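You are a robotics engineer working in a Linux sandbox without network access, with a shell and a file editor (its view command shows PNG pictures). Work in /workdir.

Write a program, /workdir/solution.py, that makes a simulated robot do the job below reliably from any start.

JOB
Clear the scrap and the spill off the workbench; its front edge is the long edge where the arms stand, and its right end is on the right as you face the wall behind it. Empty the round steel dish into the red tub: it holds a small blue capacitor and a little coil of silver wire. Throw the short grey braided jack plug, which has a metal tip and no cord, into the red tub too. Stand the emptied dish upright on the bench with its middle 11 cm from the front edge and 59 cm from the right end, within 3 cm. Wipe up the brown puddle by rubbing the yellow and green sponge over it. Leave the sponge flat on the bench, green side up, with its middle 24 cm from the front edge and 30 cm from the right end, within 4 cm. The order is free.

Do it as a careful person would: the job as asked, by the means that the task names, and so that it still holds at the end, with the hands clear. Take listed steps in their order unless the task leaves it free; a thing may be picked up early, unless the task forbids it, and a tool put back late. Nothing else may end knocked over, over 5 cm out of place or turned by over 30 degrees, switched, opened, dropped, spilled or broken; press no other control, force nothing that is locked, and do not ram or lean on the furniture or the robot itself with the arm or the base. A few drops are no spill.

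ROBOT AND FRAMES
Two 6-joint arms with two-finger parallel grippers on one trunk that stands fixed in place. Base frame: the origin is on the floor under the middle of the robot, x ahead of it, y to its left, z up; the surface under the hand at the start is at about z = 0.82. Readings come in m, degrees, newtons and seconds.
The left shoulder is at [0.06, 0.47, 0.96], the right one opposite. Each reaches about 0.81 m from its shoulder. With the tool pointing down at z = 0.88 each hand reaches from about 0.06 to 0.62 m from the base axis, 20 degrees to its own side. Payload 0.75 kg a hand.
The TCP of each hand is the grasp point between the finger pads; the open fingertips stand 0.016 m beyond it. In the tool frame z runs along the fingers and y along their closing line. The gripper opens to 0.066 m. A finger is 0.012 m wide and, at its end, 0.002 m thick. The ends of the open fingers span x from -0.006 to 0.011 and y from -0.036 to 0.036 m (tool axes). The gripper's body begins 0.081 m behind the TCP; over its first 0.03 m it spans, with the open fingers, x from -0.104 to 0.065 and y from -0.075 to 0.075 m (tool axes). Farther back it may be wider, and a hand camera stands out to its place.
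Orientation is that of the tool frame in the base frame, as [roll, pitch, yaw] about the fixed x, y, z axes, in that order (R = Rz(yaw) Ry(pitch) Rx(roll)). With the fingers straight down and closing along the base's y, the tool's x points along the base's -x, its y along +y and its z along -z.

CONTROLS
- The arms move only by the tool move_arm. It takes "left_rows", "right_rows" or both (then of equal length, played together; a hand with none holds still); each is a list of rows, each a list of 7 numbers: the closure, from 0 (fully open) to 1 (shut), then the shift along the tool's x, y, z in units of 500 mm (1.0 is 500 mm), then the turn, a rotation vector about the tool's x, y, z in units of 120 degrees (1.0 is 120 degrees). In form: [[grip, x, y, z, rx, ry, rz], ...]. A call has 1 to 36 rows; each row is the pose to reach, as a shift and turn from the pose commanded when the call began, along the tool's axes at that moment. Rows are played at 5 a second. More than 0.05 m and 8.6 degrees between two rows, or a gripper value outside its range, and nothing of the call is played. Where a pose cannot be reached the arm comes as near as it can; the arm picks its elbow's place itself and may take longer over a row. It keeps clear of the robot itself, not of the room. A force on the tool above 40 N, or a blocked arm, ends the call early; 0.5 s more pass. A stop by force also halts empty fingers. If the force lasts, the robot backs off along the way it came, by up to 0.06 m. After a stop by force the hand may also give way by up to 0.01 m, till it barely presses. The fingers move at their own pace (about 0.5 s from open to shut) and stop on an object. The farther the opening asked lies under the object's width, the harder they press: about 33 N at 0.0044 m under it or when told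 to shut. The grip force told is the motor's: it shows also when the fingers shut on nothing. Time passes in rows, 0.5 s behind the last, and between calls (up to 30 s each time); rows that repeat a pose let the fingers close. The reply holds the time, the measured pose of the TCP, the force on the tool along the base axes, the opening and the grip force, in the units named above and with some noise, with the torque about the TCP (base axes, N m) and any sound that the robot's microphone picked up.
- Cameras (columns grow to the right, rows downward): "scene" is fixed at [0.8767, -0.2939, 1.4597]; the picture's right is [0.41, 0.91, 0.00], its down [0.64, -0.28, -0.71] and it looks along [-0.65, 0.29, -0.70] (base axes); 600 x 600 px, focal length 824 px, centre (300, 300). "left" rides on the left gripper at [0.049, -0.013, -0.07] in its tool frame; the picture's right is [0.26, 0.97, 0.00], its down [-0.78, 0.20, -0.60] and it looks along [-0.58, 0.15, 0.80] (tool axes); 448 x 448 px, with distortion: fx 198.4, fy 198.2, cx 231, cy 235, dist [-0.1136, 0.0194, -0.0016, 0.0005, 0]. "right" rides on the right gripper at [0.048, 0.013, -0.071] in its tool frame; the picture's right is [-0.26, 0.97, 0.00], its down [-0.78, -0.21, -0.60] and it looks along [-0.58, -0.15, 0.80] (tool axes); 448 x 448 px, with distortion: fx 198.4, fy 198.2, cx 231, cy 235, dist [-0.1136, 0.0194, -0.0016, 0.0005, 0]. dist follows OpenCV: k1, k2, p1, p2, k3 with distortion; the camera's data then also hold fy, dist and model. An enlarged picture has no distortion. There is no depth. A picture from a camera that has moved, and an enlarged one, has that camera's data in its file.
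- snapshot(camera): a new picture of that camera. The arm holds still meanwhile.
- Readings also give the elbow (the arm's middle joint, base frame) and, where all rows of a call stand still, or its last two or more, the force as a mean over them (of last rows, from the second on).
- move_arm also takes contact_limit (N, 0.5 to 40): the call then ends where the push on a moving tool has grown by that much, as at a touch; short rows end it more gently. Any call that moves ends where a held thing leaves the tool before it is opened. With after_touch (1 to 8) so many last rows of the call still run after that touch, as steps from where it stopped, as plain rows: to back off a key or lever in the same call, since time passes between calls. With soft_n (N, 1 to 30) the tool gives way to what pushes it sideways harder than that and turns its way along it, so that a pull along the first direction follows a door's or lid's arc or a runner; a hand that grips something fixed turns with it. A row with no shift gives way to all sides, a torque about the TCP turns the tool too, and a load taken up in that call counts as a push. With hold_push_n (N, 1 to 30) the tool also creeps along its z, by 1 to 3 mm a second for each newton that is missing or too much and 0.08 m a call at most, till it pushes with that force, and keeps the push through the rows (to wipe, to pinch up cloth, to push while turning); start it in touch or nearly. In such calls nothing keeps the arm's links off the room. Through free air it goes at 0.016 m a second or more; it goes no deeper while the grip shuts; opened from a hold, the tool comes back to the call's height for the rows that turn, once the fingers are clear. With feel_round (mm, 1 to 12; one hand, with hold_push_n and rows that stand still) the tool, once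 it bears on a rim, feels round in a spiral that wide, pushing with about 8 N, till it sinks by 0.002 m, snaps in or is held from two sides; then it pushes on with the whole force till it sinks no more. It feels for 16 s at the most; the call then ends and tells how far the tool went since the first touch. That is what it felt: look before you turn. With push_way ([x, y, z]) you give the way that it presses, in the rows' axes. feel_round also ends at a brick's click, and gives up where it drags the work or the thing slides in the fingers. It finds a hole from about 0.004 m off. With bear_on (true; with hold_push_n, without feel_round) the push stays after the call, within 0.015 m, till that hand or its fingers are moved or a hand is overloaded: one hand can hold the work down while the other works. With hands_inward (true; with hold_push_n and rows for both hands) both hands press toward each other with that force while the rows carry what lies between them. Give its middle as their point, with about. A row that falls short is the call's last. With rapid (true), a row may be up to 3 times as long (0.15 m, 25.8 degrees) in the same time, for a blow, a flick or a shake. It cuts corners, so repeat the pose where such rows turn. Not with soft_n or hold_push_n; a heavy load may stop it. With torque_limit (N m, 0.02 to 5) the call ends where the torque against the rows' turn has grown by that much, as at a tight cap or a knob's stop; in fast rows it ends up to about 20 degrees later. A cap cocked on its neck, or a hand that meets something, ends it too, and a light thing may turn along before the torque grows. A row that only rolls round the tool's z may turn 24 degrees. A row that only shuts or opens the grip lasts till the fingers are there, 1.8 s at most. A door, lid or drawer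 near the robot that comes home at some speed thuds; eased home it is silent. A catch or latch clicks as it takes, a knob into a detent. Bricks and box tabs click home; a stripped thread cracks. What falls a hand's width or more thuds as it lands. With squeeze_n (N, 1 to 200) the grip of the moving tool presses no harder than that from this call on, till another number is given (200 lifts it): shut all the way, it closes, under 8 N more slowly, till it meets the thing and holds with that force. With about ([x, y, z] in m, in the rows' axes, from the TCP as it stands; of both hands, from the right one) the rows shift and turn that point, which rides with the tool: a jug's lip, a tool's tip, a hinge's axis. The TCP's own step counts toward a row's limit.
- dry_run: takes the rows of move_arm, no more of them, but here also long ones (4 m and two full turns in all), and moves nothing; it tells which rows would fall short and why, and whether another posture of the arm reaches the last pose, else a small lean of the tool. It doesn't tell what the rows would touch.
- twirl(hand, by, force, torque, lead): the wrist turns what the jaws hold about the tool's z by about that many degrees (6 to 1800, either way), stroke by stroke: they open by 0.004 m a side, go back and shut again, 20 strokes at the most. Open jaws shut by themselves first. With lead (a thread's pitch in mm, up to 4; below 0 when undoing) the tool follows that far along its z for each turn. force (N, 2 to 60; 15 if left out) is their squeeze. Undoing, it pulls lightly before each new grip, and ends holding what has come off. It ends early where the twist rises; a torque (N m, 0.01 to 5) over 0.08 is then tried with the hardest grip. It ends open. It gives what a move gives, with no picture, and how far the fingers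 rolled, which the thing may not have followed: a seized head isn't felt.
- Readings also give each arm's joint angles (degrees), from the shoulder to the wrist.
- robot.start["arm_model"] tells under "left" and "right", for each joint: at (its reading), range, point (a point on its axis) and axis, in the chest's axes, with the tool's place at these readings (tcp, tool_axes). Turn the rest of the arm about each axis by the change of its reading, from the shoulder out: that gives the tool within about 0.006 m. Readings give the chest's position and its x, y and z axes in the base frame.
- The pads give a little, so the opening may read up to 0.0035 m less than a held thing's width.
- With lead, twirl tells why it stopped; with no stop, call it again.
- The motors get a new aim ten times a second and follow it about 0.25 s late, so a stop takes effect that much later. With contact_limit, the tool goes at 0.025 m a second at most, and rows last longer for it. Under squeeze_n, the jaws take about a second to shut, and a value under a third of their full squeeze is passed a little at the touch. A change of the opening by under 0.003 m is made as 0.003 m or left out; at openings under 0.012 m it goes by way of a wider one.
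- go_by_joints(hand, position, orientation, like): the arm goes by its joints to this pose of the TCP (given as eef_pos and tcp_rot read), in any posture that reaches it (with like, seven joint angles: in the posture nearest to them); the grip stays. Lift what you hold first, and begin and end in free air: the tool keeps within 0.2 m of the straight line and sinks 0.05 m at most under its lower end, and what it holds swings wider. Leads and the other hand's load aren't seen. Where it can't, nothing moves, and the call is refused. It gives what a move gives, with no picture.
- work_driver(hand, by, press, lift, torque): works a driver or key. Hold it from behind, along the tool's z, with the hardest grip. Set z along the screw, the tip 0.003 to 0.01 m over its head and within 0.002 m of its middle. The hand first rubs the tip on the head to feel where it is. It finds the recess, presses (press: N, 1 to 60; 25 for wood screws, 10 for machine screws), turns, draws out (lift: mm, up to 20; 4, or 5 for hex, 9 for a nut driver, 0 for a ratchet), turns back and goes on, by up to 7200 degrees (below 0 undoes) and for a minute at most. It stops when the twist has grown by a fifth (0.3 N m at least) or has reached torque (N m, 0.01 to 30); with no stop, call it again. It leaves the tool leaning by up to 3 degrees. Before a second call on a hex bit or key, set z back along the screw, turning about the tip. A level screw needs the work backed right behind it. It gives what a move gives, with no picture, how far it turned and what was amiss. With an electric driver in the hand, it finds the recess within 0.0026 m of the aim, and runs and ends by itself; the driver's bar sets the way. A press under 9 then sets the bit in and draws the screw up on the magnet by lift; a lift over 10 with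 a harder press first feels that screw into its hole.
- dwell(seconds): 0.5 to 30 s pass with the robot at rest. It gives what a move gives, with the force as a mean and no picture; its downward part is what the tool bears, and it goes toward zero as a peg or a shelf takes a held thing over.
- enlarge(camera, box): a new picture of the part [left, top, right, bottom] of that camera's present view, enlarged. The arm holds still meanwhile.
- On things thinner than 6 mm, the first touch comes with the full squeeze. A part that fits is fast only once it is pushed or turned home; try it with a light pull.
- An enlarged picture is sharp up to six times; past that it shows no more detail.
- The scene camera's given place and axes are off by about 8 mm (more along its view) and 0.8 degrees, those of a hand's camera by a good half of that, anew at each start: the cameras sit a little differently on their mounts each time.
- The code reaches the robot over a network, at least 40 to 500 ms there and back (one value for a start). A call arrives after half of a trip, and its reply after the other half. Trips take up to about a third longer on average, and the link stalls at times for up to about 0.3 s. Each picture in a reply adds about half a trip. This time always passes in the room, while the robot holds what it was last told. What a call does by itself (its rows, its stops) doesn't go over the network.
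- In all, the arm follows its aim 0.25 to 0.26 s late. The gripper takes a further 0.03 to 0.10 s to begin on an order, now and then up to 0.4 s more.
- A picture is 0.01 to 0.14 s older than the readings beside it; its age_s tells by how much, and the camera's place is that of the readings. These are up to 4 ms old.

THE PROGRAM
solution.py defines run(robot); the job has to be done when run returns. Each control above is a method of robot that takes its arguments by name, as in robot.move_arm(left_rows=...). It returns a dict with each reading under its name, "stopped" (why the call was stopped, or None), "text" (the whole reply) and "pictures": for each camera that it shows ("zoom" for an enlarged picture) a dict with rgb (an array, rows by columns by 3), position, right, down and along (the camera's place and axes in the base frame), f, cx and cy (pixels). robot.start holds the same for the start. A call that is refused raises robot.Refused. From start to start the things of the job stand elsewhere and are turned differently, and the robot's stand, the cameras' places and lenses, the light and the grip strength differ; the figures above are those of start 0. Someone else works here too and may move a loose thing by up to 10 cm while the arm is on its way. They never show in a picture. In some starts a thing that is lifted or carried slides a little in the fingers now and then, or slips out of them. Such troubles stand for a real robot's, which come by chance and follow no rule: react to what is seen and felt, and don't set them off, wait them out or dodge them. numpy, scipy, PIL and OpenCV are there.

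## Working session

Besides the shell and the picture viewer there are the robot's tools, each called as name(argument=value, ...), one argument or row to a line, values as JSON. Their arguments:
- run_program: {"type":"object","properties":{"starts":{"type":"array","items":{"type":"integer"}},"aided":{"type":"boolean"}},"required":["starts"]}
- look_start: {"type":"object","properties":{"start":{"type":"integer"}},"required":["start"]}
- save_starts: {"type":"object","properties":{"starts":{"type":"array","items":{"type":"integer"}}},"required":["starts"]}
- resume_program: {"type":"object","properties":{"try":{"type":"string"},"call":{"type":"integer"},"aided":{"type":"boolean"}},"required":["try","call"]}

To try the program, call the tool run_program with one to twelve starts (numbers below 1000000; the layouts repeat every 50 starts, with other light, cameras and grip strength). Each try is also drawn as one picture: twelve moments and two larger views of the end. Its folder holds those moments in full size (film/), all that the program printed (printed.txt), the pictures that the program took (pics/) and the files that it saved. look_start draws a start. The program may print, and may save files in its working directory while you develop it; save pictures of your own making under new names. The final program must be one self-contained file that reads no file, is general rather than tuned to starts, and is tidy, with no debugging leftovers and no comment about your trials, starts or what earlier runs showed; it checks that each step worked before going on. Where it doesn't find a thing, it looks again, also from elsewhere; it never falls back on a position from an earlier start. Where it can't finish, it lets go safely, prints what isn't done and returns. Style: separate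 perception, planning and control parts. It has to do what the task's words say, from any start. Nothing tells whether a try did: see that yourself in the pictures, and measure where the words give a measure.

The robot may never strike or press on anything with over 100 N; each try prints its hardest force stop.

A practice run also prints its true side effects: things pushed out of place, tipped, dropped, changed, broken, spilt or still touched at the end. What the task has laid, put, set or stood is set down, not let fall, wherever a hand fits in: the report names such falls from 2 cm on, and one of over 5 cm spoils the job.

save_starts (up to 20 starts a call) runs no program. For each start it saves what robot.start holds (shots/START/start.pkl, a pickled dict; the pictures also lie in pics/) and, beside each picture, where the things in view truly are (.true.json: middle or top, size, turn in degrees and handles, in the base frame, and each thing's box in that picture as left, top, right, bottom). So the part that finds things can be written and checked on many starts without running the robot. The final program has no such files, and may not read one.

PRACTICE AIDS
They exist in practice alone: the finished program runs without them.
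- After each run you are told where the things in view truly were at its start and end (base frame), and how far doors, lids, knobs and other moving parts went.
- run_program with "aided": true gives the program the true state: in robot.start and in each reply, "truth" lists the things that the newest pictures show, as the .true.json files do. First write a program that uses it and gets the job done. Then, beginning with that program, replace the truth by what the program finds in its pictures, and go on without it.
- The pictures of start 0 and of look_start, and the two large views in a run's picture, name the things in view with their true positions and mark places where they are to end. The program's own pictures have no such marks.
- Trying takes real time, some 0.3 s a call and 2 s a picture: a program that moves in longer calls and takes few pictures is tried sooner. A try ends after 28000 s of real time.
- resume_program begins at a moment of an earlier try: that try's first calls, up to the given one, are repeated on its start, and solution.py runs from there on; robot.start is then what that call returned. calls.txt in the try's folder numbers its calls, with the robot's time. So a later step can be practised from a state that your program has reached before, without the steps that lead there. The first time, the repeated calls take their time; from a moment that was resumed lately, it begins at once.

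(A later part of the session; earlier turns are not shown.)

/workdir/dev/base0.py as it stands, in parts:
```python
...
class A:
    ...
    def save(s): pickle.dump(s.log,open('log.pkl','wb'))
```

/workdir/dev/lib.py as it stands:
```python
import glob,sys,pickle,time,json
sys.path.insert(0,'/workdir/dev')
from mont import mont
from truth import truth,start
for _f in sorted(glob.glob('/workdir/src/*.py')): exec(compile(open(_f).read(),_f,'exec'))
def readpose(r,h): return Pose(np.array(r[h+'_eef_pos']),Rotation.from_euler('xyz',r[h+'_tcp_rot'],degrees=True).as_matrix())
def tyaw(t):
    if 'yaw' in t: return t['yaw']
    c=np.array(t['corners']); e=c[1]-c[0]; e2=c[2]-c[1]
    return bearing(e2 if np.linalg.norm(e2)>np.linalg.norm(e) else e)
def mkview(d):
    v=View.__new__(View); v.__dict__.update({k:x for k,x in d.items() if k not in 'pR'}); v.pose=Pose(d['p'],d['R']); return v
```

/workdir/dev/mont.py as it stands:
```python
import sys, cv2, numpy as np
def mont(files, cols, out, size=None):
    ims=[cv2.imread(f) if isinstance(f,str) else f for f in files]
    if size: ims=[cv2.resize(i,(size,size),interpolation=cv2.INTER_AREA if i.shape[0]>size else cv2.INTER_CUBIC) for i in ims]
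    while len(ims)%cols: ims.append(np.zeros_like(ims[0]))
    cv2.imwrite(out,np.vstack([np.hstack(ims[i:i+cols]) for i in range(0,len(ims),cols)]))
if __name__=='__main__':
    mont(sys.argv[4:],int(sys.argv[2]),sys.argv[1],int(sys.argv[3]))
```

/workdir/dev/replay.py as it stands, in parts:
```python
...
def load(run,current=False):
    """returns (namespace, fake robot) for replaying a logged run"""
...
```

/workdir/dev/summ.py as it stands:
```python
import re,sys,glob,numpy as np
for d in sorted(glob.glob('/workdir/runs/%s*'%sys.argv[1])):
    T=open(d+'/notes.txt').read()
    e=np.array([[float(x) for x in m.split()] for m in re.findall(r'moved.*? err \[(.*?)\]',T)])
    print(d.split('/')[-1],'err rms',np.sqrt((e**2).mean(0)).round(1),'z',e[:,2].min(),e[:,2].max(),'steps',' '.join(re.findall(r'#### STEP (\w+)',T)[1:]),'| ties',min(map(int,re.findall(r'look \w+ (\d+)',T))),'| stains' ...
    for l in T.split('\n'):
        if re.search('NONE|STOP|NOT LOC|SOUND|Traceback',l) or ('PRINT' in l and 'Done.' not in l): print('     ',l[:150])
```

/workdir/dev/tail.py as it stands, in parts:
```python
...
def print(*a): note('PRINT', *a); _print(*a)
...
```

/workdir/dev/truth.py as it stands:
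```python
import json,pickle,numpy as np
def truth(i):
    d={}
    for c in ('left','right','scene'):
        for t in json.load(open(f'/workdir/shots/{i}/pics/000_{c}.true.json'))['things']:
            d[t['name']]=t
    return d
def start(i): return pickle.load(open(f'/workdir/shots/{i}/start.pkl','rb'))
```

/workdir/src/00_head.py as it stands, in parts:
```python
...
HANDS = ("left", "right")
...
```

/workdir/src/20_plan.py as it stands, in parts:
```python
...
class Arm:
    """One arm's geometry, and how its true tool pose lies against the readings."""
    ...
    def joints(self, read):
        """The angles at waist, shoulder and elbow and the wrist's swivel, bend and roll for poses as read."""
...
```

run_program(
  starts=[0,3,4,10,11,12,15,16,17,18,19,20],
  aided=true,
)

```text
start 0: the program ran to its end; ended at 340 s after 138 calls; force stops 0; side effects: none; picture: runs/015_start0/film.png
truly, at the start (base frame, m): blue capacitor middle [0.497, -0.124, 0.83], turned -90.0 degrees; red battery recycling tub middle [0.468, 0.02, 0.847], turned 34.0 degrees; tinned wire coil middle [0.465, -0.13, 0.827], turned -90.0 degrees; braided jack plug middle [0.398, 0.142, 0.824], turned 158.0 degrees; steel dish middle [0.48, -0.13, 0.834], turned -90.0 degrees; sponge middle [0.46, -0.232, 0.836]; microfibre cloth middle [0.368, -0.382, 0.823], its own corners [[0.275, -0.284, 0.823], [0.269, -0.47, 0.823], [0.455, -0.477, 0.823], [0.461, -0.291, 0.823]], 100% lying open; bench cleaner bottle trigger middle [0.55, -0.439, 1.0], turned to -0.0 degrees (shut 0.0, open 20.0); green filter board middle [0.6, -0.08, 0.826], turned -82.0 degrees; bench cleaner bottle middle [0.55, -0.47, 0.932], turned -90.0 degrees; flux pen middle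 [0.642, -0.183, 0.826], turned 0.0 degrees; battery pack middle [0.605, 0.243, 0.829], turned -89.0 degrees; flux pen's cap middle [0.642, -0.231, 0.826], turned 0.0 degrees; back cover middle [0.61, 0.234, 0.824], turned -89.0 degrees; flux brush middle [0.581, -0.37, 0.828], turned -10.0 degrees
truly, at the end (base frame, m): blue capacitor middle [0.496, 0.031, 0.828], turned 166.0 degrees; red battery recycling tub middle [0.468, 0.02, 0.847], turned 34.0 degrees; tinned wire coil middle [0.461, 0.012, 0.825], turned 92.0 degrees; braided jack plug middle [0.475, 0.024, 0.826], turned 142.0 degrees; steel dish middle [0.349, 0.048, 0.834], turned 19.0 degrees; workbench front strip top [0.365, 0.35, 0.82], turned -90.0 degrees; sponge middle [0.48, -0.24, 0.836]; microfibre cloth middle [0.368, -0.382, 0.823], its own corners [[0.275, -0.284, 0.823], [0.269, -0.47, 0.823], [0.455, -0.477, 0.823], [0.461, -0.291, 0.823]], 100% lying open; bench cleaner bottle trigger middle [0.55, -0.439, 1.0], turned to -0.0 degrees (shut 0.0, open 20.0); bench cleaner bottle middle [0.55, -0.47, 0.932], turned -90.0 degrees; white battery wire middle [0.582, 0.316, 0.842]; black battery wire middle [0.584, 0.316, 0.843]; open radio middle [0.61, 0.406, 0.845], turned -90.0 degrees; flux brush middle [0.581, -0.37, 0.828], turned -10.0 degrees
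truly, parts that move: bench cleaner bottle trigger turns from 0 (shut) to 20 (open) degrees: -0 at the start, -0 to -0 on the way, -0 at the end
Done.

start 3: the program ran to its end; ended at 355 s after 136 calls; force stops 0; side effects: none; picture: runs/015_start3/film.png
truly, at the start (base frame, m): blue capacitor middle [0.497, -0.124, 0.83], turned -90.0 degrees; red battery recycling tub middle [0.487, 0.05, 0.847], turned -165.0 degrees; tinned wire coil middle [0.465, -0.13, 0.827], turned -90.0 degrees; braided jack plug middle [0.474, 0.151, 0.824], turned 19.0 degrees; steel dish middle [0.48, -0.13, 0.834], turned -90.0 degrees; workbench front strip top [0.365, 0.35, 0.82], turned -90.0 degrees; sponge middle [0.299, -0.21, 0.836]; microfibre cloth middle [0.368, -0.382, 0.823], its own corners [[0.275, -0.284, 0.823], [0.269, -0.47, 0.823], [0.455, -0.477, 0.823], [0.461, -0.291, 0.823]], 100% lying open; bench cleaner bottle trigger middle [0.55, -0.439, 1.0], turned to -0.0 degrees (shut 0.0, open 20.0); green filter board middle [0.6, -0.08, 0.826], turned -82.0 degrees; battery pack middle [0.605, 0.243, 0.829], turned -89.0 degrees; back cover middle [0.61, 0.234, 0.824], turned -89.0 degrees; bench cleaner bottle middle [0.55, -0.47, 0.932], turned -90.0 degrees
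truly, at the end (base frame, m): blue capacitor middle [0.496, 0.016, 0.828], turned -179.0 degrees; red battery recycling tub middle [0.487, 0.049, 0.847], turned -165.0 degrees; tinned wire coil middle [0.471, 0.051, 0.829], turned -112.0 degrees; braided jack plug middle [0.499, 0.059, 0.826], turned -10.0 degrees; steel dish middle [0.35, 0.048, 0.834], turned 25.0 degrees; sponge middle [0.482, -0.24, 0.836]; microfibre cloth middle [0.368, -0.382, 0.823], its own corners [[0.275, -0.284, 0.823], [0.269, -0.47, 0.823], [0.455, -0.477, 0.823], [0.461, -0.291, 0.823]], 100% lying open; bench cleaner bottle trigger middle [0.55, -0.439, 1.0], turned to -0.0 degrees (shut 0.0, open 20.0); bench cleaner bottle middle [0.55, -0.47, 0.932], turned -90.0 degrees; white battery wire middle [0.582, 0.316, 0.842]; black battery wire middle [0.584, 0.316, 0.843]; open radio middle [0.61, 0.406, 0.845], turned -90.0 degrees; flux brush middle [0.581, -0.37, 0.828], turned -10.0 degrees
truly, parts that move: bench cleaner bottle trigger turns from 0 (shut) to 20 (open) degrees: -0 at the start, -0 to -0 on the way, -0 at the end
Done.

start 4: the program ran to its end; ended at 348 s after 135 calls; force stops 0; side effects: none; picture: runs/015_start4/film.png
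truly, at the start (base frame, m): blue capacitor middle [0.547, -0.074, 0.83], turned -90.0 degrees; red battery recycling tub middle [0.518, 0.202, 0.847], turned 96.0 degrees; tinned wire coil middle [0.515, -0.08, 0.827], turned -90.0 degrees; braided jack plug middle [0.4, 0.204, 0.824], turned 108.0 degrees; steel dish middle [0.53, -0.08, 0.834], turned -90.0 degrees; workbench front strip top [0.415, 0.4, 0.82], turned -90.0 degrees; sponge middle [0.443, -0.181, 0.836]; bench cleaner bottle middle [0.6, -0.42, 0.932], turned -90.0 degrees
truly, at the end (base frame, m): blue capacitor middle [0.536, 0.201, 0.828], turned -16.0 degrees; red battery recycling tub middle [0.518, 0.202, 0.847], turned 96.0 degrees; tinned wire coil middle [0.499, 0.22, 0.825], turned -52.0 degrees; braided jack plug middle [0.519, 0.193, 0.826], turned 149.0 degrees; steel dish middle [0.396, 0.094, 0.834], turned -49.0 degrees; workbench front strip top [0.415, 0.4, 0.82], turned -90.0 degrees; sponge middle [0.528, -0.189, 0.836]; microfibre cloth middle [0.418, -0.332, 0.823], its own corners [[0.325, -0.235, 0.823], [0.319, -0.42, 0.823], [0.505, -0.427, 0.823], [0.511, -0.241, 0.823]], 100% lying open; bench cleaner bottle trigger middle [0.6, -0.389, 1.0], turned to -0.0 degrees (shut 0.0, open 20.0); bench cleaner bottle middle [0.6, -0.42, 0.932], turned -90.0 degrees; white battery wire middle [0.632, 0.366, 0.842]
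truly, parts that move: bench cleaner bottle trigger turns from 0 (shut) to 20 (open) degrees: -0 at the start, -0 to -0 on the way, -0 at the end
Done.

start 10: the program ran to its end; ended at 384 s after 135 calls; force stops 0; side effects: none; picture: runs/015_start10/film.png
truly, at the start (base frame, m): blue capacitor middle [0.547, -0.074, 0.83], turned -90.0 degrees; red battery recycling tub middle [0.525, 0.097, 0.847], turned 89.0 degrees; tinned wire coil middle [0.515, -0.08, 0.827], turned -90.0 degrees; braided jack plug middle [0.452, 0.258, 0.824], turned 13.0 degrees; steel dish middle [0.53, -0.08, 0.834], turned -90.0 degrees; workbench front strip top [0.415, 0.4, 0.82], turned -90.0 degrees; sponge middle [0.407, -0.174, 0.836]; microfibre cloth middle [0.418, -0.332, 0.823], its own corners [[0.325, -0.235, 0.823], [0.319, -0.42, 0.823], [0.505, -0.427, 0.823], [0.511, -0.241, 0.823]], 100% lying open; bench cleaner bottle trigger middle [0.6, -0.389, 1.0], turned to -0.0 degrees (shut 0.0, open 20.0); bench cleaner bottle middle [0.6, -0.42, 0.932], turned -90.0 degrees; flux brush middle [0.631, -0.32, 0.828], turned -10.0 degrees; flux pen's cap middle [0.692, -0.181, 0.826], turned 0.0 degrees; green filter board middle [0.65, -0.03, 0.826], turned -82.0 degrees; flux pen middle [0.692, -0.134, 0.826], turned 0.0 degrees; soldering iron middle [0.786, -0.2, 0.9], turned 0.0 degrees
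truly, at the end (base frame, m): blue capacitor middle [0.516, 0.125, 0.828], turned -122.0 degrees; red battery recycling tub middle [0.526, 0.097, 0.847], turned 89.0 degrees; tinned wire coil middle [0.548, 0.121, 0.825], turned 82.0 degrees; braided jack plug middle [0.528, 0.087, 0.826], turned -31.0 degrees; steel dish middle [0.401, 0.101, 0.834], turned -60.0 degrees; workbench front strip top [0.415, 0.4, 0.82], turned -90.0 degrees; sponge middle [0.526, -0.192, 0.836]; microfibre cloth middle [0.418, -0.332, 0.823], its own corners [[0.325, -0.235, 0.823], [0.319, -0.42, 0.823], [0.505, -0.427, 0.823], [0.511, -0.241, 0.823]], 100% lying open; bench cleaner bottle trigger middle [0.6, -0.389, 1.0], turned to -0.0 degrees (shut 0.0, open 20.0); bench cleaner bottle middle [0.6, -0.42, 0.932], turned -90.0 degrees; white battery wire middle [0.632, 0.366, 0.842]; black battery wire middle [0.634, 0.366, 0.843]
truly, parts that move: bench cleaner bottle trigger turns from 0 (shut) to 20 (open) degrees: -0 at the start, -0 to -0 on the way, -0 at the end
Done.

start 11: the program ran to its end; ended at 399 s after 166 calls; force stops 1, the hardest at 40 N; side effects: none; picture: runs/015_start11/film.png
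truly, at the start (base frame, m): blue capacitor middle [0.497, -0.124, 0.83], turned -90.0 degrees; red battery recycling tub middle [0.459, 0.079, 0.847], turned -108.0 degrees; tinned wire coil middle [0.465, -0.13, 0.827], turned -90.0 degrees; braided jack plug middle [0.303, 0.086, 0.824], turned 59.0 degrees; steel dish middle [0.48, -0.13, 0.834], turned -90.0 degrees; workbench front strip top [0.365, 0.35, 0.82], turned -90.0 degrees; sponge middle [0.326, -0.217, 0.836]; microfibre cloth middle [0.368, -0.382, 0.823], its own corners [[0.275, -0.284, 0.823], [0.269, -0.47, 0.823], [0.455, -0.477, 0.823], [0.461, -0.291, 0.823]], 100% lying open; green filter board middle [0.6, -0.08, 0.826], turned -82.0 degrees; flux pen middle [0.642, -0.183, 0.826], turned 0.0 degrees; flux pen's cap middle [0.642, -0.231, 0.826], turned 0.0 degrees; bench cleaner bottle middle [0.55, -0.47, 0.932], turned -90.0 degrees; flux brush middle [0.581, -0.37, 0.828], turned -10.0 degrees; battery pack middle [0.605, 0.243, 0.829], turned -89.0 degrees; back cover middle [0.61, 0.234, 0.824], turned -89.0 degrees; soldering iron middle [0.736, -0.25, 0.9], turned 0.0 degrees
truly, at the end (base frame, m): blue capacitor middle [0.432, 0.093, 0.828], turned 57.0 degrees; red battery recycling tub middle [0.459, 0.079, 0.847], turned -108.0 degrees; tinned wire coil middle [0.461, 0.102, 0.829], turned -42.0 degrees; braided jack plug middle [0.476, 0.074, 0.826], turned 171.0 degrees; steel dish middle [0.345, 0.049, 0.834], turned 36.0 degrees; workbench front strip top [0.365, 0.35, 0.82], turned -90.0 degrees; sponge middle [0.48, -0.24, 0.836]; microfibre cloth middle [0.368, -0.382, 0.823], its own corners [[0.275, -0.284, 0.823], [0.269, -0.47, 0.823], [0.455, -0.477,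 0.823], [0.461, -0.291, 0.823]], 100% lying open; bench cleaner bottle trigger middle [0.55, -0.439, 1.0], turned to -0.0 degrees (shut 0.0, open 20.0); bench cleaner bottle middle [0.55, -0.47, 0.932], turned -90.0 degrees; white battery wire middle [0.582, 0.316, 0.842]; black battery wire middle [0.584, 0.316, 0.843]; open radio middle [0.61, 0.406, 0.845], turned -90.0 degrees; flux brush middle [0.581, -0.37, 0.828], turned -10.0 degrees
truly, parts that move: bench cleaner bottle trigger turns from 0 (shut) to 20 (open) degrees: -0 at the start, -0 to -0 on the way, -0 at the end; clear screw box lid turns from 0 (shut) to 175 (open) degrees: 95 at the start, 95 to 95 on the way, 95 at the end
empty_dish: stopped in row 22 (right hand): the force on the tool passed its limit at 40 N (the readings are from after the stop); the commanded pose is now the measured one
Done.

start 12: the program ran to its end; ended at 378 s after 159 calls; force stops 0; side effects: none; picture: runs/015_start12/film.png
truly, at the start (base frame, m): blue capacitor middle [0.547, -0.074, 0.83], turned -90.0 degrees; red battery recycling tub middle [0.538, 0.048, 0.847], turned -14.0 degrees; tinned wire coil middle [0.515, -0.08, 0.827], turned -90.0 degrees; braided jack plug middle [0.428, 0.104, 0.824], turned -116.0 degrees; steel dish middle [0.53, -0.08, 0.834], turned -90.0 degrees; workbench front strip top [0.415, 0.4, 0.82], turned -90.0 degrees; sponge middle [0.423, -0.184, 0.836]; microfibre cloth middle [0.418, -0.332, 0.823], its own corners [[0.325, -0.234, 0.823], [0.319, -0.42, 0.823], [0.505, -0.427, 0.823], [0.511, -0.241, 0.823]], 100% lying open; bench cleaner bottle trigger middle [0.6, -0.389, 1.0], turned to -0.0 degrees (shut 0.0, open 20.0);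 bench cleaner bottle middle [0.6, -0.42, 0.932], turned -90.0 degrees
truly, at the end (base frame, m): blue capacitor middle [0.541, 0.025, 0.828], turned -167.0 degrees; red battery recycling tub middle [0.538, 0.048, 0.847], turned -14.0 degrees; tinned wire coil middle [0.53, 0.082, 0.825], turned -169.0 degrees; braided jack plug middle [0.548, 0.044, 0.826], turned -9.0 degrees; steel dish middle [0.398, 0.098, 0.834], turned -22.0 degrees; workbench front strip top [0.415, 0.4, 0.82], turned -90.0 degrees; sponge middle [0.53, -0.189, 0.836]; microfibre cloth middle [0.418, -0.332, 0.823], its own corners [[0.325, -0.234, 0.823], [0.319, -0.42, 0.823], [0.505, -0.427, 0.823], [0.511, -0.241, 0.823]], 100% lying open; bench cleaner bottle trigger middle [0.6, -0.389, 1.0], turned to -0.0 degrees (shut 0.0, open 20.0); bench cleaner bottle middle [0.6, -0.42, 0.932], turned -90.0 degrees; black battery wire middle [0.634, 0.366, 0.843]
truly, parts that move: bench cleaner bottle trigger turns from 0 (shut) to 20 (open) degrees: -0 at the start, -0 to -0 on the way, -0 at the end; temperature dial turns from -135 (shut) to 135 (open) degrees: -45 at the start, -45 to -45 on the way, -45 at the end
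empty_dish: there is no way to bring the dish to the tub
Done.

start 15: the program ran to its end; ended at 364 s after 152 calls; force stops 0; side effects: none; picture: runs/015_start15/film.png
truly, at the start (base frame, m): blue capacitor middle [0.447, -0.074, 0.83], turned -90.0 degrees; red battery recycling tub middle [0.424, 0.068, 0.847], turned 122.0 degrees; tinned wire coil middle [0.415, -0.08, 0.827], turned -90.0 degrees; braided jack plug middle [0.353, 0.274, 0.824], turned 116.0 degrees; steel dish middle [0.43, -0.08, 0.834], turned -90.0 degrees; workbench front strip top [0.315, 0.4, 0.82], turned -90.0 degrees; sponge middle [0.273, -0.173, 0.836]; microfibre cloth middle [0.318, -0.332, 0.823], its own corners [[0.225, -0.235, 0.823], [0.219, -0.42, 0.823], [0.405, -0.427, 0.823], [0.411, -0.241, 0.823]], 100% lying open; bench cleaner bottle trigger middle [0.5, -0.389, 1.0], turned to -0.0 degrees (shut 0.0, open 20.0); green filter board middle [0.55, -0.03, 0.826], turned -82.0 degrees; flux pen middle [0.592, -0.134, 0.826], turned 0.0 degrees; flux pen's cap middle [0.592, -0.181, 0.826], turned 0.0 degrees; bench cleaner bottle middle [0.5, -0.42, 0.932], turned -90.0 degrees; flux brush middle [0.531, -0.32, 0.828], turned -10.0 degrees; battery pack middle [0.556, 0.292, 0.829], turned -89.0 degrees; back cover middle [0.56, 0.284, 0.824], turned -89.0 degrees
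truly, at the end (base frame, m): blue capacitor middle [0.445, 0.047, 0.828], turned -178.0 degrees; red battery recycling tub middle [0.425, 0.069, 0.847], turned 122.0 degrees; tinned wire coil middle [0.449, 0.063, 0.829], turned -60.0 degrees; braided jack plug middle [0.418, 0.07, 0.826], turned 102.0 degrees; steel dish middle [0.302, 0.104, 0.834], turned -6.0 degrees; workbench front strip top [0.315, 0.4, 0.82], turned -90.0 degrees; sponge middle [0.437, -0.189, 0.836]; bench cleaner bottle trigger middle [0.5, -0.389, 1.0], turned to -0.0 degrees (shut 0.0, open 20.0); bench cleaner bottle middle [0.5, -0.42, 0.932], turned -90.0 degrees; microfibre cloth middle [0.318, -0.332, 0.823], its own corners [[0.225, -0.235, 0.823], [0.219, -0.42, 0.823], [0.405, -0.427, 0.823], [0.411, -0.241, 0.823]], 100% lying open; open radio middle [0.56, 0.456, 0.845], turned -90.0 degrees; battery pack middle [0.556, 0.292, 0.829], turned -89.0 degrees; flux brush middle [0.531, -0.32, 0.828], turned -10.0 degrees; back cover middle [0.56, 0.284, 0.824], turned -89.0 degrees; silicone work mat middle [0.618, 0.392, 0.822], turned -87.0 degrees
truly, parts that move: bench cleaner bottle trigger turns from 0 (shut) to 20 (open) degrees: -0 at the start, -0 to -0 on the way, -0 at the end
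empty_dish: the dish is not in the fingers
Done.

start 16: the program ran to its end; ended at 338 s after 138 calls; force stops 0; side effects: none; picture: runs/015_start16/film.png
truly, at the start (base frame, m): blue capacitor middle [0.497, -0.074, 0.83], turned -90.0 degrees; red battery recycling tub middle [0.485, 0.081, 0.847], turned -164.0 degrees; tinned wire coil middle [0.465, -0.08, 0.827], turned -90.0 degrees; braided jack plug middle [0.45, 0.305, 0.824], turned 28.0 degrees; steel dish middle [0.48, -0.08, 0.834], turned -90.0 degrees; workbench front strip top [0.365, 0.4, 0.82], turned -90.0 degrees; sponge middle [0.347, -0.173, 0.836]; microfibre cloth middle [0.368, -0.332, 0.823], its own corners [[0.275, -0.234, 0.823], [0.269, -0.42, 0.823], [0.455, -0.427, 0.823], [0.461, -0.241, 0.823]], 100% lying open; green filter board middle [0.6, -0.03, 0.826], turned -82.0 degrees; bench cleaner bottle middle [0.55, -0.42, 0.932], turned -90.0 degrees; flux pen middle [0.642, -0.133, 0.826], turned 0.0 degrees; flux pen's cap middle [0.642, -0.181, 0.826], turned 0.0 degrees; flux brush middle [0.581, -0.32, 0.828], turned -10.0 degrees; soldering iron middle [0.736, -0.2, 0.9], turned 0.0 degrees
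truly, at the end (base frame, m): blue capacitor middle [0.511, 0.077, 0.828], turned -136.0 degrees; red battery recycling tub middle [0.485, 0.081, 0.847], turned -165.0 degrees; tinned wire coil middle [0.492, 0.11, 0.829], turned -86.0 degrees; braided jack plug middle [0.478, 0.077, 0.826], turned -85.0 degrees; steel dish middle [0.351, 0.099, 0.834], turned -28.0 degrees; workbench front strip top [0.365, 0.4, 0.82], turned -90.0 degrees; sponge middle [0.481, -0.19, 0.836]; bench cleaner bottle trigger middle [0.55, -0.389, 1.0], turned to -0.0 degrees (shut 0.0, open 20.0); microfibre cloth middle [0.368, -0.332, 0.823], its own corners [[0.275, -0.234, 0.823], [0.269, -0.42, 0.823], [0.455, -0.427, 0.823], [0.461, -0.241, 0.823]], 100% lying open; bench cleaner bottle middle [0.55, -0.42, 0.932], turned -90.0 degrees; black battery wire middle [0.584, 0.366, 0.843]; open radio middle [0.61, 0.456, 0.845], turned -90.0 degrees; battery pack middle [0.605, 0.293, 0.829], turned -89.0 degrees; flux brush middle [0.581, -0.32, 0.828], turned -10.0 degrees
truly, parts that move: bench cleaner bottle trigger turns from 0 (shut) to 20 (open) degrees: -0 at the start, -0 to -0 on the way, -0 at the end
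Done.

start 17: the program ran to its end; ended at 319 s after 136 calls; force stops 0; side effects: none; picture: runs/015_start17/film.png
truly, at the start (base frame, m): blue capacitor middle [0.497, -0.074, 0.83], turned -90.0 degrees; red battery recycling tub middle [0.482, 0.142, 0.847], turned 85.0 degrees; tinned wire coil middle [0.465, -0.08, 0.827], turned -90.0 degrees; braided jack plug middle [0.381, 0.078, 0.824], turned -51.0 degrees; steel dish middle [0.48, -0.08, 0.834], turned -90.0 degrees; workbench front strip top [0.365, 0.4, 0.82], turned -90.0 degrees; sponge middle [0.322, -0.167, 0.836]; microfibre cloth middle [0.368, -0.332, 0.823], its own corners [[0.275, -0.235, 0.823], [0.269, -0.42, 0.823], [0.455, -0.427, 0.823], [0.461, -0.241, 0.823]], 100% lying open; bench cleaner bottle trigger middle [0.55, -0.389, 1.0], turned to -0.0 degrees (shut 0.0, open 20.0); green filter board middle [0.6, -0.03, 0.826], turned -82.0 degrees; flux pen middle [0.642, -0.134, 0.826], turned 0.0 degrees; battery pack middle [0.606, 0.292, 0.829], turned -89.0 degrees; flux pen's cap middle [0.642, -0.181, 0.826], turned 0.0 degrees; back cover middle [0.61, 0.284, 0.824], turned -89.0 degrees; bench cleaner bottle middle [0.55, -0.42, 0.932], turned -90.0 degrees; flux brush middle [0.581, -0.32, 0.828], turned -10.0 degrees
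truly, at the end (base frame, m): blue capacitor middle [0.46, 0.167, 0.828], turned -53.0 degrees; red battery recycling tub middle [0.482, 0.142, 0.847], turned 85.0 degrees; tinned wire coil middle [0.504, 0.16, 0.825], turned -127.0 degrees; braided jack plug middle [0.482, 0.134, 0.826], turned -8.0 degrees; steel dish middle [0.348, 0.098, 0.834], turned -35.0 degrees; workbench front strip top [0.365, 0.4, 0.82], turned -90.0 degrees; sponge middle [0.481, -0.188, 0.836]; bench cleaner bottle trigger middle [0.55, -0.389, 1.0], turned to -0.0 degrees (shut 0.0, open 20.0); microfibre cloth middle [0.368, -0.332, 0.823], its own corners [[0.275, -0.235, 0.823], [0.269, -0.42, 0.823], [0.455, -0.427, 0.823], [0.461, -0.241, 0.823]], 100% lying open; bench cleaner bottle middle [0.55, -0.42, 0.932], turned -90.0 degrees; white battery wire middle [0.582, 0.366, 0.842]; black battery wire middle [0.584, 0.366, 0.843]; open radio middle [0.61, 0.456, 0.845], turned -90.0 degrees; flux brush middle [0.581, -0.32, 0.828], turned -10.0 degrees; battery pack middle [0.606, 0.292, 0.829], turned -89.0 degrees
truly, parts that move: bench cleaner bottle trigger turns from 0 (shut) to 20 (open) degrees: -0 at the start, -0 to -0 on the way, -0 at the end
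Done.

start 18: the program ran to its end; ended at 340 s after 134 calls; force stops 0; side effects: none; picture: runs/015_start18/film.png
truly, at the start (base frame, m): blue capacitor middle [0.497, -0.074, 0.83], turned -90.0 degrees; red battery recycling tub middle [0.477, 0.067, 0.847], turned 28.0 degrees; tinned wire coil middle [0.465, -0.08, 0.827], turned -90.0 degrees; braided jack plug middle [0.459, 0.236, 0.824], turned 122.0 degrees; steel dish middle [0.48, -0.08, 0.834], turned -90.0 degrees; workbench front strip top [0.365, 0.4, 0.82], turned -90.0 degrees; sponge middle [0.363, -0.168, 0.836]; bench cleaner bottle trigger middle [0.55, -0.389, 1.0], turned to -0.0 degrees (shut 0.0, open 20.0); microfibre cloth middle [0.368, -0.332, 0.823], its own corners [[0.275, -0.234, 0.823], [0.269, -0.42, 0.823], [0.455, -0.427, 0.823], [0.461, -0.241, 0.823]], 100% lying open; bench cleaner bottle middle [0.55, -0.42, 0.932], turned -90.0 degrees; green filter board middle [0.6, -0.03, 0.826], turned -82.0 degrees; flux brush middle [0.581, -0.32, 0.828], turned -10.0 degrees
truly, at the end (base frame, m): blue capacitor middle [0.45, 0.08, 0.828], turned 155.0 degrees; red battery recycling tub middle [0.477, 0.067, 0.847], turned 28.0 degrees; tinned wire coil middle [0.47, 0.078, 0.828], turned -18.0 degrees; braided jack plug middle [0.484, 0.055, 0.826], turned -160.0 degrees; steel dish middle [0.35, 0.096, 0.834], turned -35.0 degrees; workbench front strip top [0.365, 0.4, 0.82], turned -90.0 degrees; sponge middle [0.478, -0.19, 0.836]; bench cleaner bottle trigger middle [0.55, -0.389, 1.0], turned to -0.0 degrees (shut 0.0, open 20.0); microfibre cloth middle [0.368, -0.332, 0.823], its own corners [[0.275, -0.234, 0.823], [0.269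, -0.42, 0.823], [0.455, -0.427, 0.823], [0.461, -0.241, 0.823]], 100% lying open; bench cleaner bottle middle [0.55, -0.42, 0.932], turned -90.0 degrees; black battery wire middle [0.584, 0.366, 0.843]; open radio middle [0.61, 0.456, 0.845], turned -90.0 degrees; battery pack middle [0.605, 0.293, 0.829], turned -89.0 degrees; flux brush middle [0.581, -0.32, 0.828], turned -10.0 degrees
truly, parts that move: bench cleaner bottle trigger turns from 0 (shut) to 20 (open) degrees: -0 at the start, -0 to -0 on the way, -0 at the end
Done.

start 19: the program ran to its end; ended at 312 s after 129 calls; force stops 0; side effects: none; picture: runs/015_start19/film.png
truly, at the start (base frame, m): blue capacitor middle [0.497, -0.024, 0.83], turned -90.0 degrees; red battery recycling tub middle [0.472, 0.26, 0.847], turned 93.0 degrees; tinned wire coil middle [0.465, -0.03, 0.827], turned -90.0 degrees; braided jack plug middle [0.384, 0.329, 0.824], turned 57.0 degrees; steel dish middle [0.48, -0.03, 0.834], turned -90.0 degrees; workbench front strip top [0.365, 0.45, 0.82], turned -90.0 degrees; sponge middle [0.306, -0.122, 0.836]; microfibre cloth middle [0.368, -0.282, 0.823], its own corners [[0.275, -0.184, 0.823], [0.269, -0.37, 0.823], [0.455, -0.377, 0.823], [0.461, -0.191, 0.823]], 100% lying open; battery pack middle [0.605, 0.343, 0.829], turned -89.0 degrees; back cover middle [0.61, 0.334, 0.824], turned -89.0 degrees; bench cleaner bottle trigger middle [0.55, -0.339, 1.0], turned to -0.0 degrees (shut 0.0, open 20.0); green filter board middle [0.6, 0.02, 0.826], turned -82.0 degrees; precision screwdriver middle [0.685, 0.234, 0.825], turned -131.0 degrees; small hex driver middle [0.693, 0.178, 0.826], turned -154.0 degrees; bench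 cleaner bottle middle [0.55, -0.37, 0.932], turned -90.0 degrees; open radio middle [0.61, 0.506, 0.845], turned -90.0 degrees
truly, at the end (base frame, m): blue capacitor middle [0.489, 0.293, 0.828], turned -35.0 degrees; red battery recycling tub middle [0.473, 0.26, 0.847], turned 93.0 degrees; tinned wire coil middle [0.497, 0.269, 0.825], turned 135.0 degrees; braided jack plug middle [0.475, 0.255, 0.826], turned -33.0 degrees; steel dish middle [0.351, 0.146, 0.834], turned -57.0 degrees; sponge middle [0.482, -0.141, 0.836]; bench cleaner bottle trigger middle [0.55, -0.339, 1.0], turned to -0.0 degrees (shut 0.0, open 20.0); microfibre cloth middle [0.368, -0.282, 0.823], its own corners [[0.275, -0.184, 0.823], [0.269, -0.37, 0.823], [0.455, -0.377, 0.823], [0.461, -0.191, 0.823]], 100% lying open; bench cleaner bottle middle [0.55, -0.37, 0.932], turned -90.0 degrees; battery plug middle [0.577, 0.424, 0.849], turned -90.0 degrees; white battery wire middle [0.582, 0.416, 0.842]; black battery wire middle [0.584, 0.416, 0.843]; open radio middle [0.61, 0.506, 0.845], turned -90.0 degrees; battery pack middle [0.605, 0.343, 0.829], turned -89.0 degrees; back cover middle [0.61, 0.334, 0.824], turned -89.0 degrees
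truly, parts that move: bench cleaner bottle trigger turns from 0 (shut) to 20 (open) degrees: -0 at the start, -0 to -0 on the way, -0 at the end
Done.

start 20: the program ran to its end; ended at 326 s after 134 calls; force stops 0; side effects: none; picture: runs/015_start20/film.png
truly, at the start (base frame, m): blue capacitor middle [0.497, -0.124, 0.83], turned -90.0 degrees; red battery recycling tub middle [0.46, 0.042, 0.847], turned -1.0 degrees; tinned wire coil middle [0.465, -0.13, 0.827], turned -90.0 degrees; braided jack plug middle [0.48, 0.263, 0.824], turned -113.0 degrees; steel dish middle [0.48, -0.13, 0.834], turned -90.0 degrees; workbench front strip top [0.365, 0.35, 0.82], turned -90.0 degrees; sponge middle [0.315, -0.24, 0.836]; microfibre cloth middle [0.368, -0.382, 0.823], its own corners [[0.275, -0.284, 0.823], [0.269, -0.47, 0.823], [0.455, -0.477, 0.823], [0.461, -0.291, 0.823]], 100% lying open; green filter board middle [0.6, -0.08, 0.826], turned -82.0 degrees; bench cleaner bottle middle [0.55, -0.47, 0.932], turned -90.0 degrees; battery pack middle [0.605, 0.243, 0.829], turned -89.0 degrees; back cover middle [0.61, 0.234, 0.824], turned -89.0 degrees; flux pen middle [0.642, -0.183, 0.826], turned 0.0 degrees; flux pen's cap middle [0.642, -0.231, 0.826], turned 0.0 degrees; small hex driver middle [0.693, 0.078, 0.826], turned -154.0 degrees
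truly, at the end (base frame, m): blue capacitor middle [0.484, 0.005, 0.828], turned 3.0 degrees; red battery recycling tub middle [0.46, 0.041, 0.847], turned -1.0 degrees; tinned wire coil middle [0.437, 0.054, 0.825], turned -103.0 degrees; braided jack plug middle [0.463, 0.044, 0.826], turned -48.0 degrees; steel dish middle [0.351, 0.051, 0.834], turned 25.0 degrees; workbench front strip top [0.365, 0.35, 0.82], turned -90.0 degrees; sponge middle [0.483, -0.242, 0.836]; bench cleaner bottle trigger middle [0.55, -0.439, 1.0], turned to -0.0 degrees (shut 0.0, open 20.0); microfibre cloth middle [0.368, -0.382, 0.823], its own corners [[0.275, -0.284, 0.823], [0.269, -0.47, 0.823], [0.455, -0.477, 0.823], [0.461, -0.291, 0.823]], 100% lying open; bench cleaner bottle middle [0.55, -0.47, 0.932], turned -90.0 degrees; open radio middle [0.61, 0.406, 0.845], turned -90.0 degrees; flux brush middle [0.581, -0.37, 0.828], turned -10.0 degrees
truly, parts that move: bench cleaner bottle trigger turns from 0 (shut) to 20 (open) degrees: -0 at the start, -0 to -0 on the way, -0 at the end
Done.
```

```bash
cd /workdir; python dev/summ.py 015 | cut -c1-220; sed -n '/STEP empty_dish/,/STEP [a-z_]*$/p' runs/015_start11/notes.txt | head -60 | cut -c1-190
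```

```text
015_start0 err rms [1.3 1.  2.4] z -6.0 6.2 steps throw_plug empty_dish wipe | ties 36 | stains ['3153', '3145', '0']
       67 150.0 find tub NONE true [[0.468, 0.02, 0.847], 34, 0]
       77 173.4   look right NOT LOCATED Pose([0.505  0.0024 0.958 ] yaw -98.0 tilt 102.5) [ 3.9 -0.   2. ] [ 0.9 -0.3 -1.5]
      113 263.0 STOP stopped in row 1 (right hand): the held thing left the tool; the commanded pose is now the measured one
015_start10 err rms [1.2 1.6 3.2] z -13.9 7.2 steps throw_plug empty_dish wipe | ties 33 | stains ['4550', '4556', '0']
       69 189.8 find tub NONE true [[0.525, 0.097, 0.847], 89, 0]
015_start11 err rms [1.6 1.4 2.1] z -6.7 7.3 steps throw_plug empty_dish empty_dish wipe | ties 41 | stains ['6695', '6735', '6734', '0']
       68 156.4 STOP stopped in row 22 (right hand): the force on the tool passed its limit at 40 N (the readings are from after the stop); the commanded po
       68 156.4 PRINT empty_dish: stopped in row 22 (right hand): the force on the tool passed its limit at 40 N (the readings are from after the stop); the
       99 224.9 find tub NONE true [[0.459, 0.079, 0.847], -108, 0]
      140 329.5 STOP stopped in row 2 (right hand): the held thing left the tool; the commanded pose is now the measured one
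      141 330.1 STOP stopped in row 2 (right hand): the held thing left the tool; the commanded pose is now the measured one
015_start12 err rms [2.  1.3 2.6] z -10.8 6.8 steps throw_plug empty_dish empty_dish wipe | ties 29 | stains ['6347', '6907', '6911', '0']
       61 136.1 PRINT empty_dish: there is no way to bring the dish to the tub
       83 190.8 find dish NONE true [[0.401, 0.098, 0.834], -5, 0]
      131 300.0 STOP stopped in row 2 (right hand): the held thing left the tool; the commanded pose is now the measured one
      138 319.2 STOP stopped in row 6 (right hand): the held thing left the tool; the commanded pose is now the measured one
015_start15 err rms [0.9 1.2 2.5] z -6.9 6.6 steps throw_plug empty_dish empty_dish wipe | ties 42 | stains ['5638', '5653', '5649', '0']
       63 142.8 PRINT empty_dish: the dish is not in the fingers
       87 193.8 find tub NONE true [[0.424, 0.068, 0.847], 122, 0]
      127 287.6 STOP stopped in row 2 (right hand): the held thing left the tool; the commanded pose is now the measured one
015_start16 err rms [1.3 1.4 2.2] z -5.4 8.1 steps throw_plug empty_dish wipe | ties 33 | stains ['6385', '6949', '0']
       70 159.7 find tub NONE true [[0.485, 0.081, 0.847], -164, 0]
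015_start17 err rms [1.6 1.4 2.5] z -8.0 5.5 steps throw_plug empty_dish wipe | ties 23 | stains ['6847', '6847', '0']
       71 155.4 find tub NONE true [[0.482, 0.142, 0.847], 85, 0]
015_start18 err rms [1.4 1.4 2.3] z -7.9 5.5 steps throw_plug empty_dish wipe | ties 50 | stains ['3503', '3512', '0']
       19  17.2 find plug NONE true [[0.459, 0.236, 0.824], 122, 0]
       63 151.4   look left NOT LOCATED Pose([ 0.4451 -0.0888  0.842 ] yaw -67.6 tilt 41.6) [-3.9 -4.1  4.8] [-0.4 -4.9 -2.9]
       69 164.2 find tub NONE true [[0.477, 0.067, 0.847], 28, 0]
       79 188.3   look left NOT LOCATED Pose([0.5123 0.0849 0.9606] yaw -266.0 tilt 97.5) [-4.  -0.3 -4.2] [ 1.2 -5.2 -0.3]
015_start19 err rms [1.1 1.4 2.6] z -8.5 8.8 steps throw_plug empty_dish wipe | ties 28 | stains ['6380', '6901', '0']
       67 149.6 find tub NONE true [[0.472, 0.26, 0.847], 93, 0]
015_start20 err rms [1.2 1.5 1.8] z -4.0 5.6 steps throw_plug empty_dish wipe | ties 54 | stains ['6364', '6800', '0']
015_start3 err rms [1.1 1.3 2.2] z -7.4 5.6 steps throw_plug empty_dish wipe | ties 47 | stains ['6727', '6740', '0']
       66 163.2 find tub NONE true [[0.487, 0.05, 0.847], -166, 0]
015_start4 err rms [1.8 2.3 3.3] z -13.7 8.8 steps throw_plug empty_dish wipe | ties 32 | stains ['6370', '6973', '0']
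       60 146.8   look left NOT LOCATED Pose([ 0.4962 -0.0926  0.845 ] yaw -67.3 tilt 41.8) [-0.1 -0.4  0.5] [-0.2 -2.5 -1.2]
       67 163.9 find tub NONE true [[0.518, 0.202, 0.847], 96, 0]
       77 189.5   look left NOT LOCATED Pose([0.5451 0.2281 0.9606] yaw -242.7 tilt 104.2) [ 0.5  2.3 -2.2] [ 1.4 -2.1  0.1]
      109 271.0 STOP stopped in row 4 (right hand): the held thing left the tool; the commanded pose is now the measured one
      122 316.1 STOP stopped in row 8 (right hand): the held thing left the tool; the commanded pose is now the measured one
 49 111.2 #### STEP empty_dish
 50 111.2 find tub [Thing(0.4618 0.0792 72.0)] true [[0.459, 0.079, 0.847], -108, 0]
 51 111.2 find dish [Thing(0.4844 -0.1300 0.0)] true [[0.48, -0.13, 0.834], -90, 0]
 52 111.2 plan_dish_grasp right 2.028 Pose([-0.0018  0.0375  0.0262] yaw 0.0 tilt 42.0)
 52 111.2 route 0.384 1.101
 54 124.8     moved right Pose([ 0.4826 -0.0925  0.8962] yaw 0.0 tilt 42.0) err [3.2 0.5 4.2] [ 0.7 -0.5  0. ] F [2.6, 3.3, 5.9] w 0.0221
 55 124.8   look right 68 Pose([ 0.4847 -0.0867  0.8981] yaw 0.7 tilt 42.9) [ 0.9  3.3 -2. ] [-0.4 -0.8  0.7]
 55 124.8 find dish [Thing(0.4829 -0.1300 0.0)] true [[0.48, -0.13, 0.834], -90, 0]
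 56 128.0     moved right Pose([ 0.4811 -0.0925  0.8762] yaw 0.0 tilt 42.0) err [-1.8  0.2  0.1] [ 0.1 -0.1 -0. ] F [1.9, 1.9, 6.1] w 0.0221
 57 128.0   look right 69 Pose([ 0.4793 -0.0924  0.876 ] yaw 0.0 tilt 42.1) [ 0.9  3.2 -2.3] [-0.4 -0.8  0.7]
 57 128.0 find dish [Thing(0.4830 -0.1297 0.0)] true [[0.48, -0.13, 0.834], -90, 0]
 58 131.2     moved right Pose([ 0.4812 -0.0922  0.8462] yaw 0.0 tilt 42.0) err [ 0.6 -1.  -1. ] [-0.3  0.2 -0.1] F [1.8, 4, 5.8] w 0.0221
 59 131.2   look right 72 Pose([ 0.4819 -0.0933  0.845 ] yaw 0.1 tilt 41.8) [ 1.   3.1 -2.4] [-0.3 -0.8  0.9]
 60 133.8 grip right [0] 0.0051 32.9
 61 135.9     moved right Pose([ 0.4823 -0.0936  0.8685] yaw 0.4 tilt 42.0) err [ 1.   0.1 -2.6] [-0.1  0.3 -0.4] F [-1.3, -2.2, -10.5] w 0.0037
 62 135.9   look right 69 Pose([ 0.4831 -0.0934  0.8661] yaw -0.1 tilt 41.7) [ 0.8  3.2 -2.2] [-0.4 -0.8  0.8]
 62 135.9 held [ 0.4885 -0.1286  0.851 ] 8.539 true [[0.484, -0.128, 0.851], -85, 8]
 62 135.9 route 0.4287 0.9261
 64 146.9     moved right Pose([0.3757 0.1001 0.9252] yaw 70.0 tilt 36.7) err [ 1.1 -3.1 -0.3] [-0.6 -0.1 -0.3] F [-10.6, -20, -1.1] w 0.0037
 65 146.9   look right 52 Pose([0.3771 0.0941 0.9233] yaw 69.1 tilt 36.4) [ 1.1  0.3 -3.8] [-0.3 -1.1  0.2]
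 65 146.9 find tub [Thing(0.4628 0.0791 72.0)] true [[0.459, 0.079, 0.847], -108, 0]
 66 146.9   look right 52 Pose([0.377  0.0941 0.9232] yaw 69.1 tilt 36.4) [ 1.   0.3 -3.9] [-0.3 -1.1  0.2]
 66 146.9 held [0.4136 0.0855 0.9111] 0.2804 true [[0.409, 0.085, 0.912], -17, 1]
 66 146.9 route 0.418 0.9258
 67 151.2     moved right Pose([0.3762 0.101  0.9258] yaw 69.1 tilt 36.5) err [-1.2  0.8  0.9] [ 0.1  0.  -0. ] F [-12.5, -25.8, -3.6] w 0.0037
 68 156.4 STOP stopped in row 22 (right hand): the force on the tool passed its limit at 40 N (the readings are from after the stop); the commanded pose is now the measured one
 68 156.4 PRINT empty_dish: stopped in row 22 (right hand): the force on the tool passed its limit at 40 N (the readings are from after the stop); the commanded pose is now the measured one
 69 157.9     moved right Pose([0.4119 0.121  0.9727] yaw 42.0 tilt 46.0) err [-0.6  0.3  1.1] [-0.  -0.4  0.5] F [-15.8, -20.8, -7.8] w 0.0035
 70 157.9   look right 67 Pose([0.4094 0.1229 0.9739] yaw 42.2 tilt 45.6) [-0.9  1.9 -3.8] [-0.6 -1.  -0.1]
 70 157.9 held [0.4232 0.1111 0.9398] 45.36 true [[0.42, 0.111, 0.94], -43, 46]
 70 157.9 route 0.9708 0.9739
 72 167.4     moved right Pose([0.3177 0.0324 0.864 ] yaw -251.4 tilt 37.2) err [-2.1  0.1  1.3] [ 0.1 -0.2  0.1] F [-9.1, -14.2, 2.2] w 0.0035
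 73 167.4   look right 50 Pose([0.3188 0.0288 0.8638] yaw -251.0 tilt 37.3) [ 2.3 -1.8 -5.2] [-0.6 -1.1  0.1]
 73 167.4 held [0.3533 0.0454 0.8526] 0.9551 true [[0.349, 0.045, 0.853], 24, 0]
 74 170.6     moved right Pose([0.3169 0.0322 0.8449] yaw -250.9 tilt 36.5) err [2.8 0.5 0.3] [ 0.4 -0.2  0.1] F [-9.6, -15, 3.4] w 0.0035
 75 171.4     moved right Pose([0.3169 0.0322 0.8449] yaw -250.9 tilt 36.5) err [ 1.8 -0.2  0.1] [ 0.3 -0.3  0. ] F [13.2, 14.8, -1] w 0.0035
 76 173.6 grip right [0.0215] 0.0214 0
 77 177.1     moved right Pose([0.3185 0.0319 0.8951] yaw -251.0 tilt 36.7) err [-3.  -0.2 -2.4] [-0.5 -0.1  0. ] F [-0.5, -1.4, -9.1] w 0.0214
 78 178.8 grip right [0.0414] 0.0414 0
 79 180.1     moved right Pose([0.3159 0.0322 0.916 ] yaw -250.9 tilt 36.3) err [-0.2  0.1 -0.4] [-0.   0.1  0.2] F [-1.8, -0.5, -9.9] w 0.0414
 79 180.1 route 0.384 1.1
 81 189.0     moved right Pose([ 0.27 -0.42  1.1 ] yaw 0.0 tilt 0.0) err [-2.1  1.  -0.1] [-0.2 -0.  -0.3] F [2.5, 1.8, -9.3] w 0.0655
 82 189.0 find tub [Thing(0.4617 0.0791 162.1)] true [[0.459, 0.079, 0.847], -108, 0]
 82 189.0 find dish [Thing(0.3531 0.0483 0.0)] true [[0.349, 0.048, 0.834], 25, 0]
 82 189.0 find sponge [Thing(0.3299 -0.2175 60.7)] true [[0.326, -0.217, 0.836], None, None]
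 83 189.0 find_stains 6735
 83 189.0 #### STEP empty_dish
```

```bash
cd /workdir/dev; cat > t_force.py <<'E'
from lib import *
np.set_printoptions(precision=1,suppress=True,linewidth=200)
s=start(0); arms={h:Arm(s['arm_model'][h],np.array(s['chest position']),None) for h in HANDS}
rows=[]
for run in sorted(glob.glob('/workdir/runs/01[345]_*')):
    L=pickle.load(open(run+'/log.pkl','rb'))
    for name,n,kw,r in L:
        if name=='move_arm':
            h='left' if 'left_rows' in kw else 'right'; p=readpose(r,h); q=arms[h].joints(p)
            rows.append([int(run[-1:]),n,h=='left',*q,*r[h+'_force'],*r[h+'_ft_torque'],p.p[2]])
            if r['stopped'] and 'force' in r['stopped']: print(run,n,q,r[h+'_force'],r[h+'_ft_torque'])
A=np.array(rows,float); np.save('force.npy',A)
F=np.linalg.norm(A[:,9:12],axis=1)
for k in np.argsort(-F)[:25]: print(A[k,:3],A[k,3:9],A[k,9:12],'%.0f'%F[k],A[k,15]*100)
for lo in range(20,150,10):
    m=(A[:,5]>lo)&(A[:,5]<=lo+10)
    if m.any(): print('elbow',lo,m.sum(),np.percentile(F[m],[50,90,100]))
E
python t_force.py
```

```text
/workdir/runs/015_start11 68 [51.9 61.  30.7 33.3 53.8  9. ] [-11.2, -14.2, -4.6] [0.33, -0.07, -0.23]
[ 4. 63.  1.] [-48.5  71.4  26.  -18.4  44.6  26.1] [ 26.5 -28.5  -4.9] 39 86.92
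[ 0. 72.  0.] [47.2 55.7 37.4 29.6 55.3 34.4] [24.8 26.6  1. ] 36 96.71
[ 3. 70.  0.] [49.9 59.1 31.5 28.5 54.1 11.5] [22.2 27.2  1.3] 35 96.98
[ 6. 56.  1.] [-47.1  64.6  33.2 -11.3  51.3  16.7] [-23.8  25.3  -1.8] 35 88.23
[ 9. 82.  0.] [ 43.2  51.8  37.1   2.6  50.7 108.9] [24.6 23.1  5.7] 34 100.22999999999999
[ 0. 39.  1.] [-45.7  55.7  34.8  -0.2  81.2 -71.8] [ 23.8 -24.2   3.9] 34 93.21000000000001
[ 0. 55.  1.] [-51.8  69.   29.1  -7.5  38.8  11.6] [-20.7  27.1  -0.4] 34 88.18
[ 6. 32.  1.] [-39.3  57.   33.3  -2.2  92.1  35.2] [-26.   20.5  -6. ] 34 92.58999999999999
[ 0. 39.  1.] [-36.4  55.7  36.   -1.2  75.7 -72.1] [ 26.7 -20.3   1.8] 34 92.93
[ 0. 78.  0.] [48.9 57.4 30.5 24.8 65.  26.5] [-22.1 -24.2  -7.2] 34 97.41
[ 9. 69.  0.] [46.1 57.  34.1 23.6 54.9 12.5] [22.3 24.1  1.6] 33 96.81
[ 6. 36.  1.] [-34.3  54.2  38.4  -2.8  75.9 -29.4] [-27.5  16.8  -5.9] 33 93.0
[ 3. 71.  0.] [48.  56.  41.  39.7 41.1 17.6] [21.6 24.3 -0.5] 33 97.6
[  2. 185.   0.] [47.  50.1 36.8 -0.5 76.  94.9] [-20.7 -22.9  -9. ] 32 98.15
[6. 9. 1.] [-55.8  54.9  14.5   0.1 110.7 -55.7] [-17.1  24.2 -12.1] 32 104.18
[ 9. 54.  1.] [-51.9  57.3  48.5  -5.9  44.    9. ] [ 19.4 -25.2  -2.7] 32 87.17
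[  2. 101.   0.] [47.5 49.2 37.5 -0.2 75.9 95.5] [-20.6 -22.8  -8.6] 32 98.65
[  2. 118.   0.] [47.  50.2 36.6 -0.5 76.  94.9] [-20.8 -22.7  -8.3] 32 98.14
[ 4. 56.  1.] [-48.5  71.5  24.3 -18.5  46.4  25.6] [-21.3  23.6   1.5] 32 87.66000000000001
[ 8. 33.  1.] [-43.4  55.5  38.4  -1.   77.9  25.5] [-23.3  21.   -5.2] 32 91.49000000000001
[ 3. 41.  1.] [-41.1  51.6  41.6  -1.8  78.7 -70.1] [ 23.1 -21.3   3. ] 32 93.61
[  2. 101.   1.] [-41.4  59.   26.7 -21.9  66.8 -36.3] [-23.3  20.4  -6.1] 32 97.58
[9. 9. 1.] [-55.6  54.8  15.   -0.2 110.3 -55.7] [-17.   23.3 -12.3] 31 104.0
[ 9. 44.  0.] [ 42.9  52.4  47.2   1.8  39.  109.9] [23.9 19.9  0.8] 31 94.67999999999999
[ 6. 58.  1.] [-52.4  60.3  45.8 -18.7  35.   26.5] [ 19.3 -24.   -3.9] 31 87.85
elbow 20 17 [12.5 32.7 39.2]
elbow 30 65 [24.  33.6 36.4]
elbow 40 326 [11.  27.3 32.5]
elbow 50 306 [19.7 26.  29.5]
elbow 60 317 [13.7 22.  26.3]
elbow 70 328 [11.8 19.9 22.5]
elbow 80 328 [11.4 17.5 21.2]
elbow 90 256 [12.2 15.4 18. ]
elbow 100 146 [11.8 13.8 16.7]
elbow 110 19 [ 7.7 11.  14.8]
```

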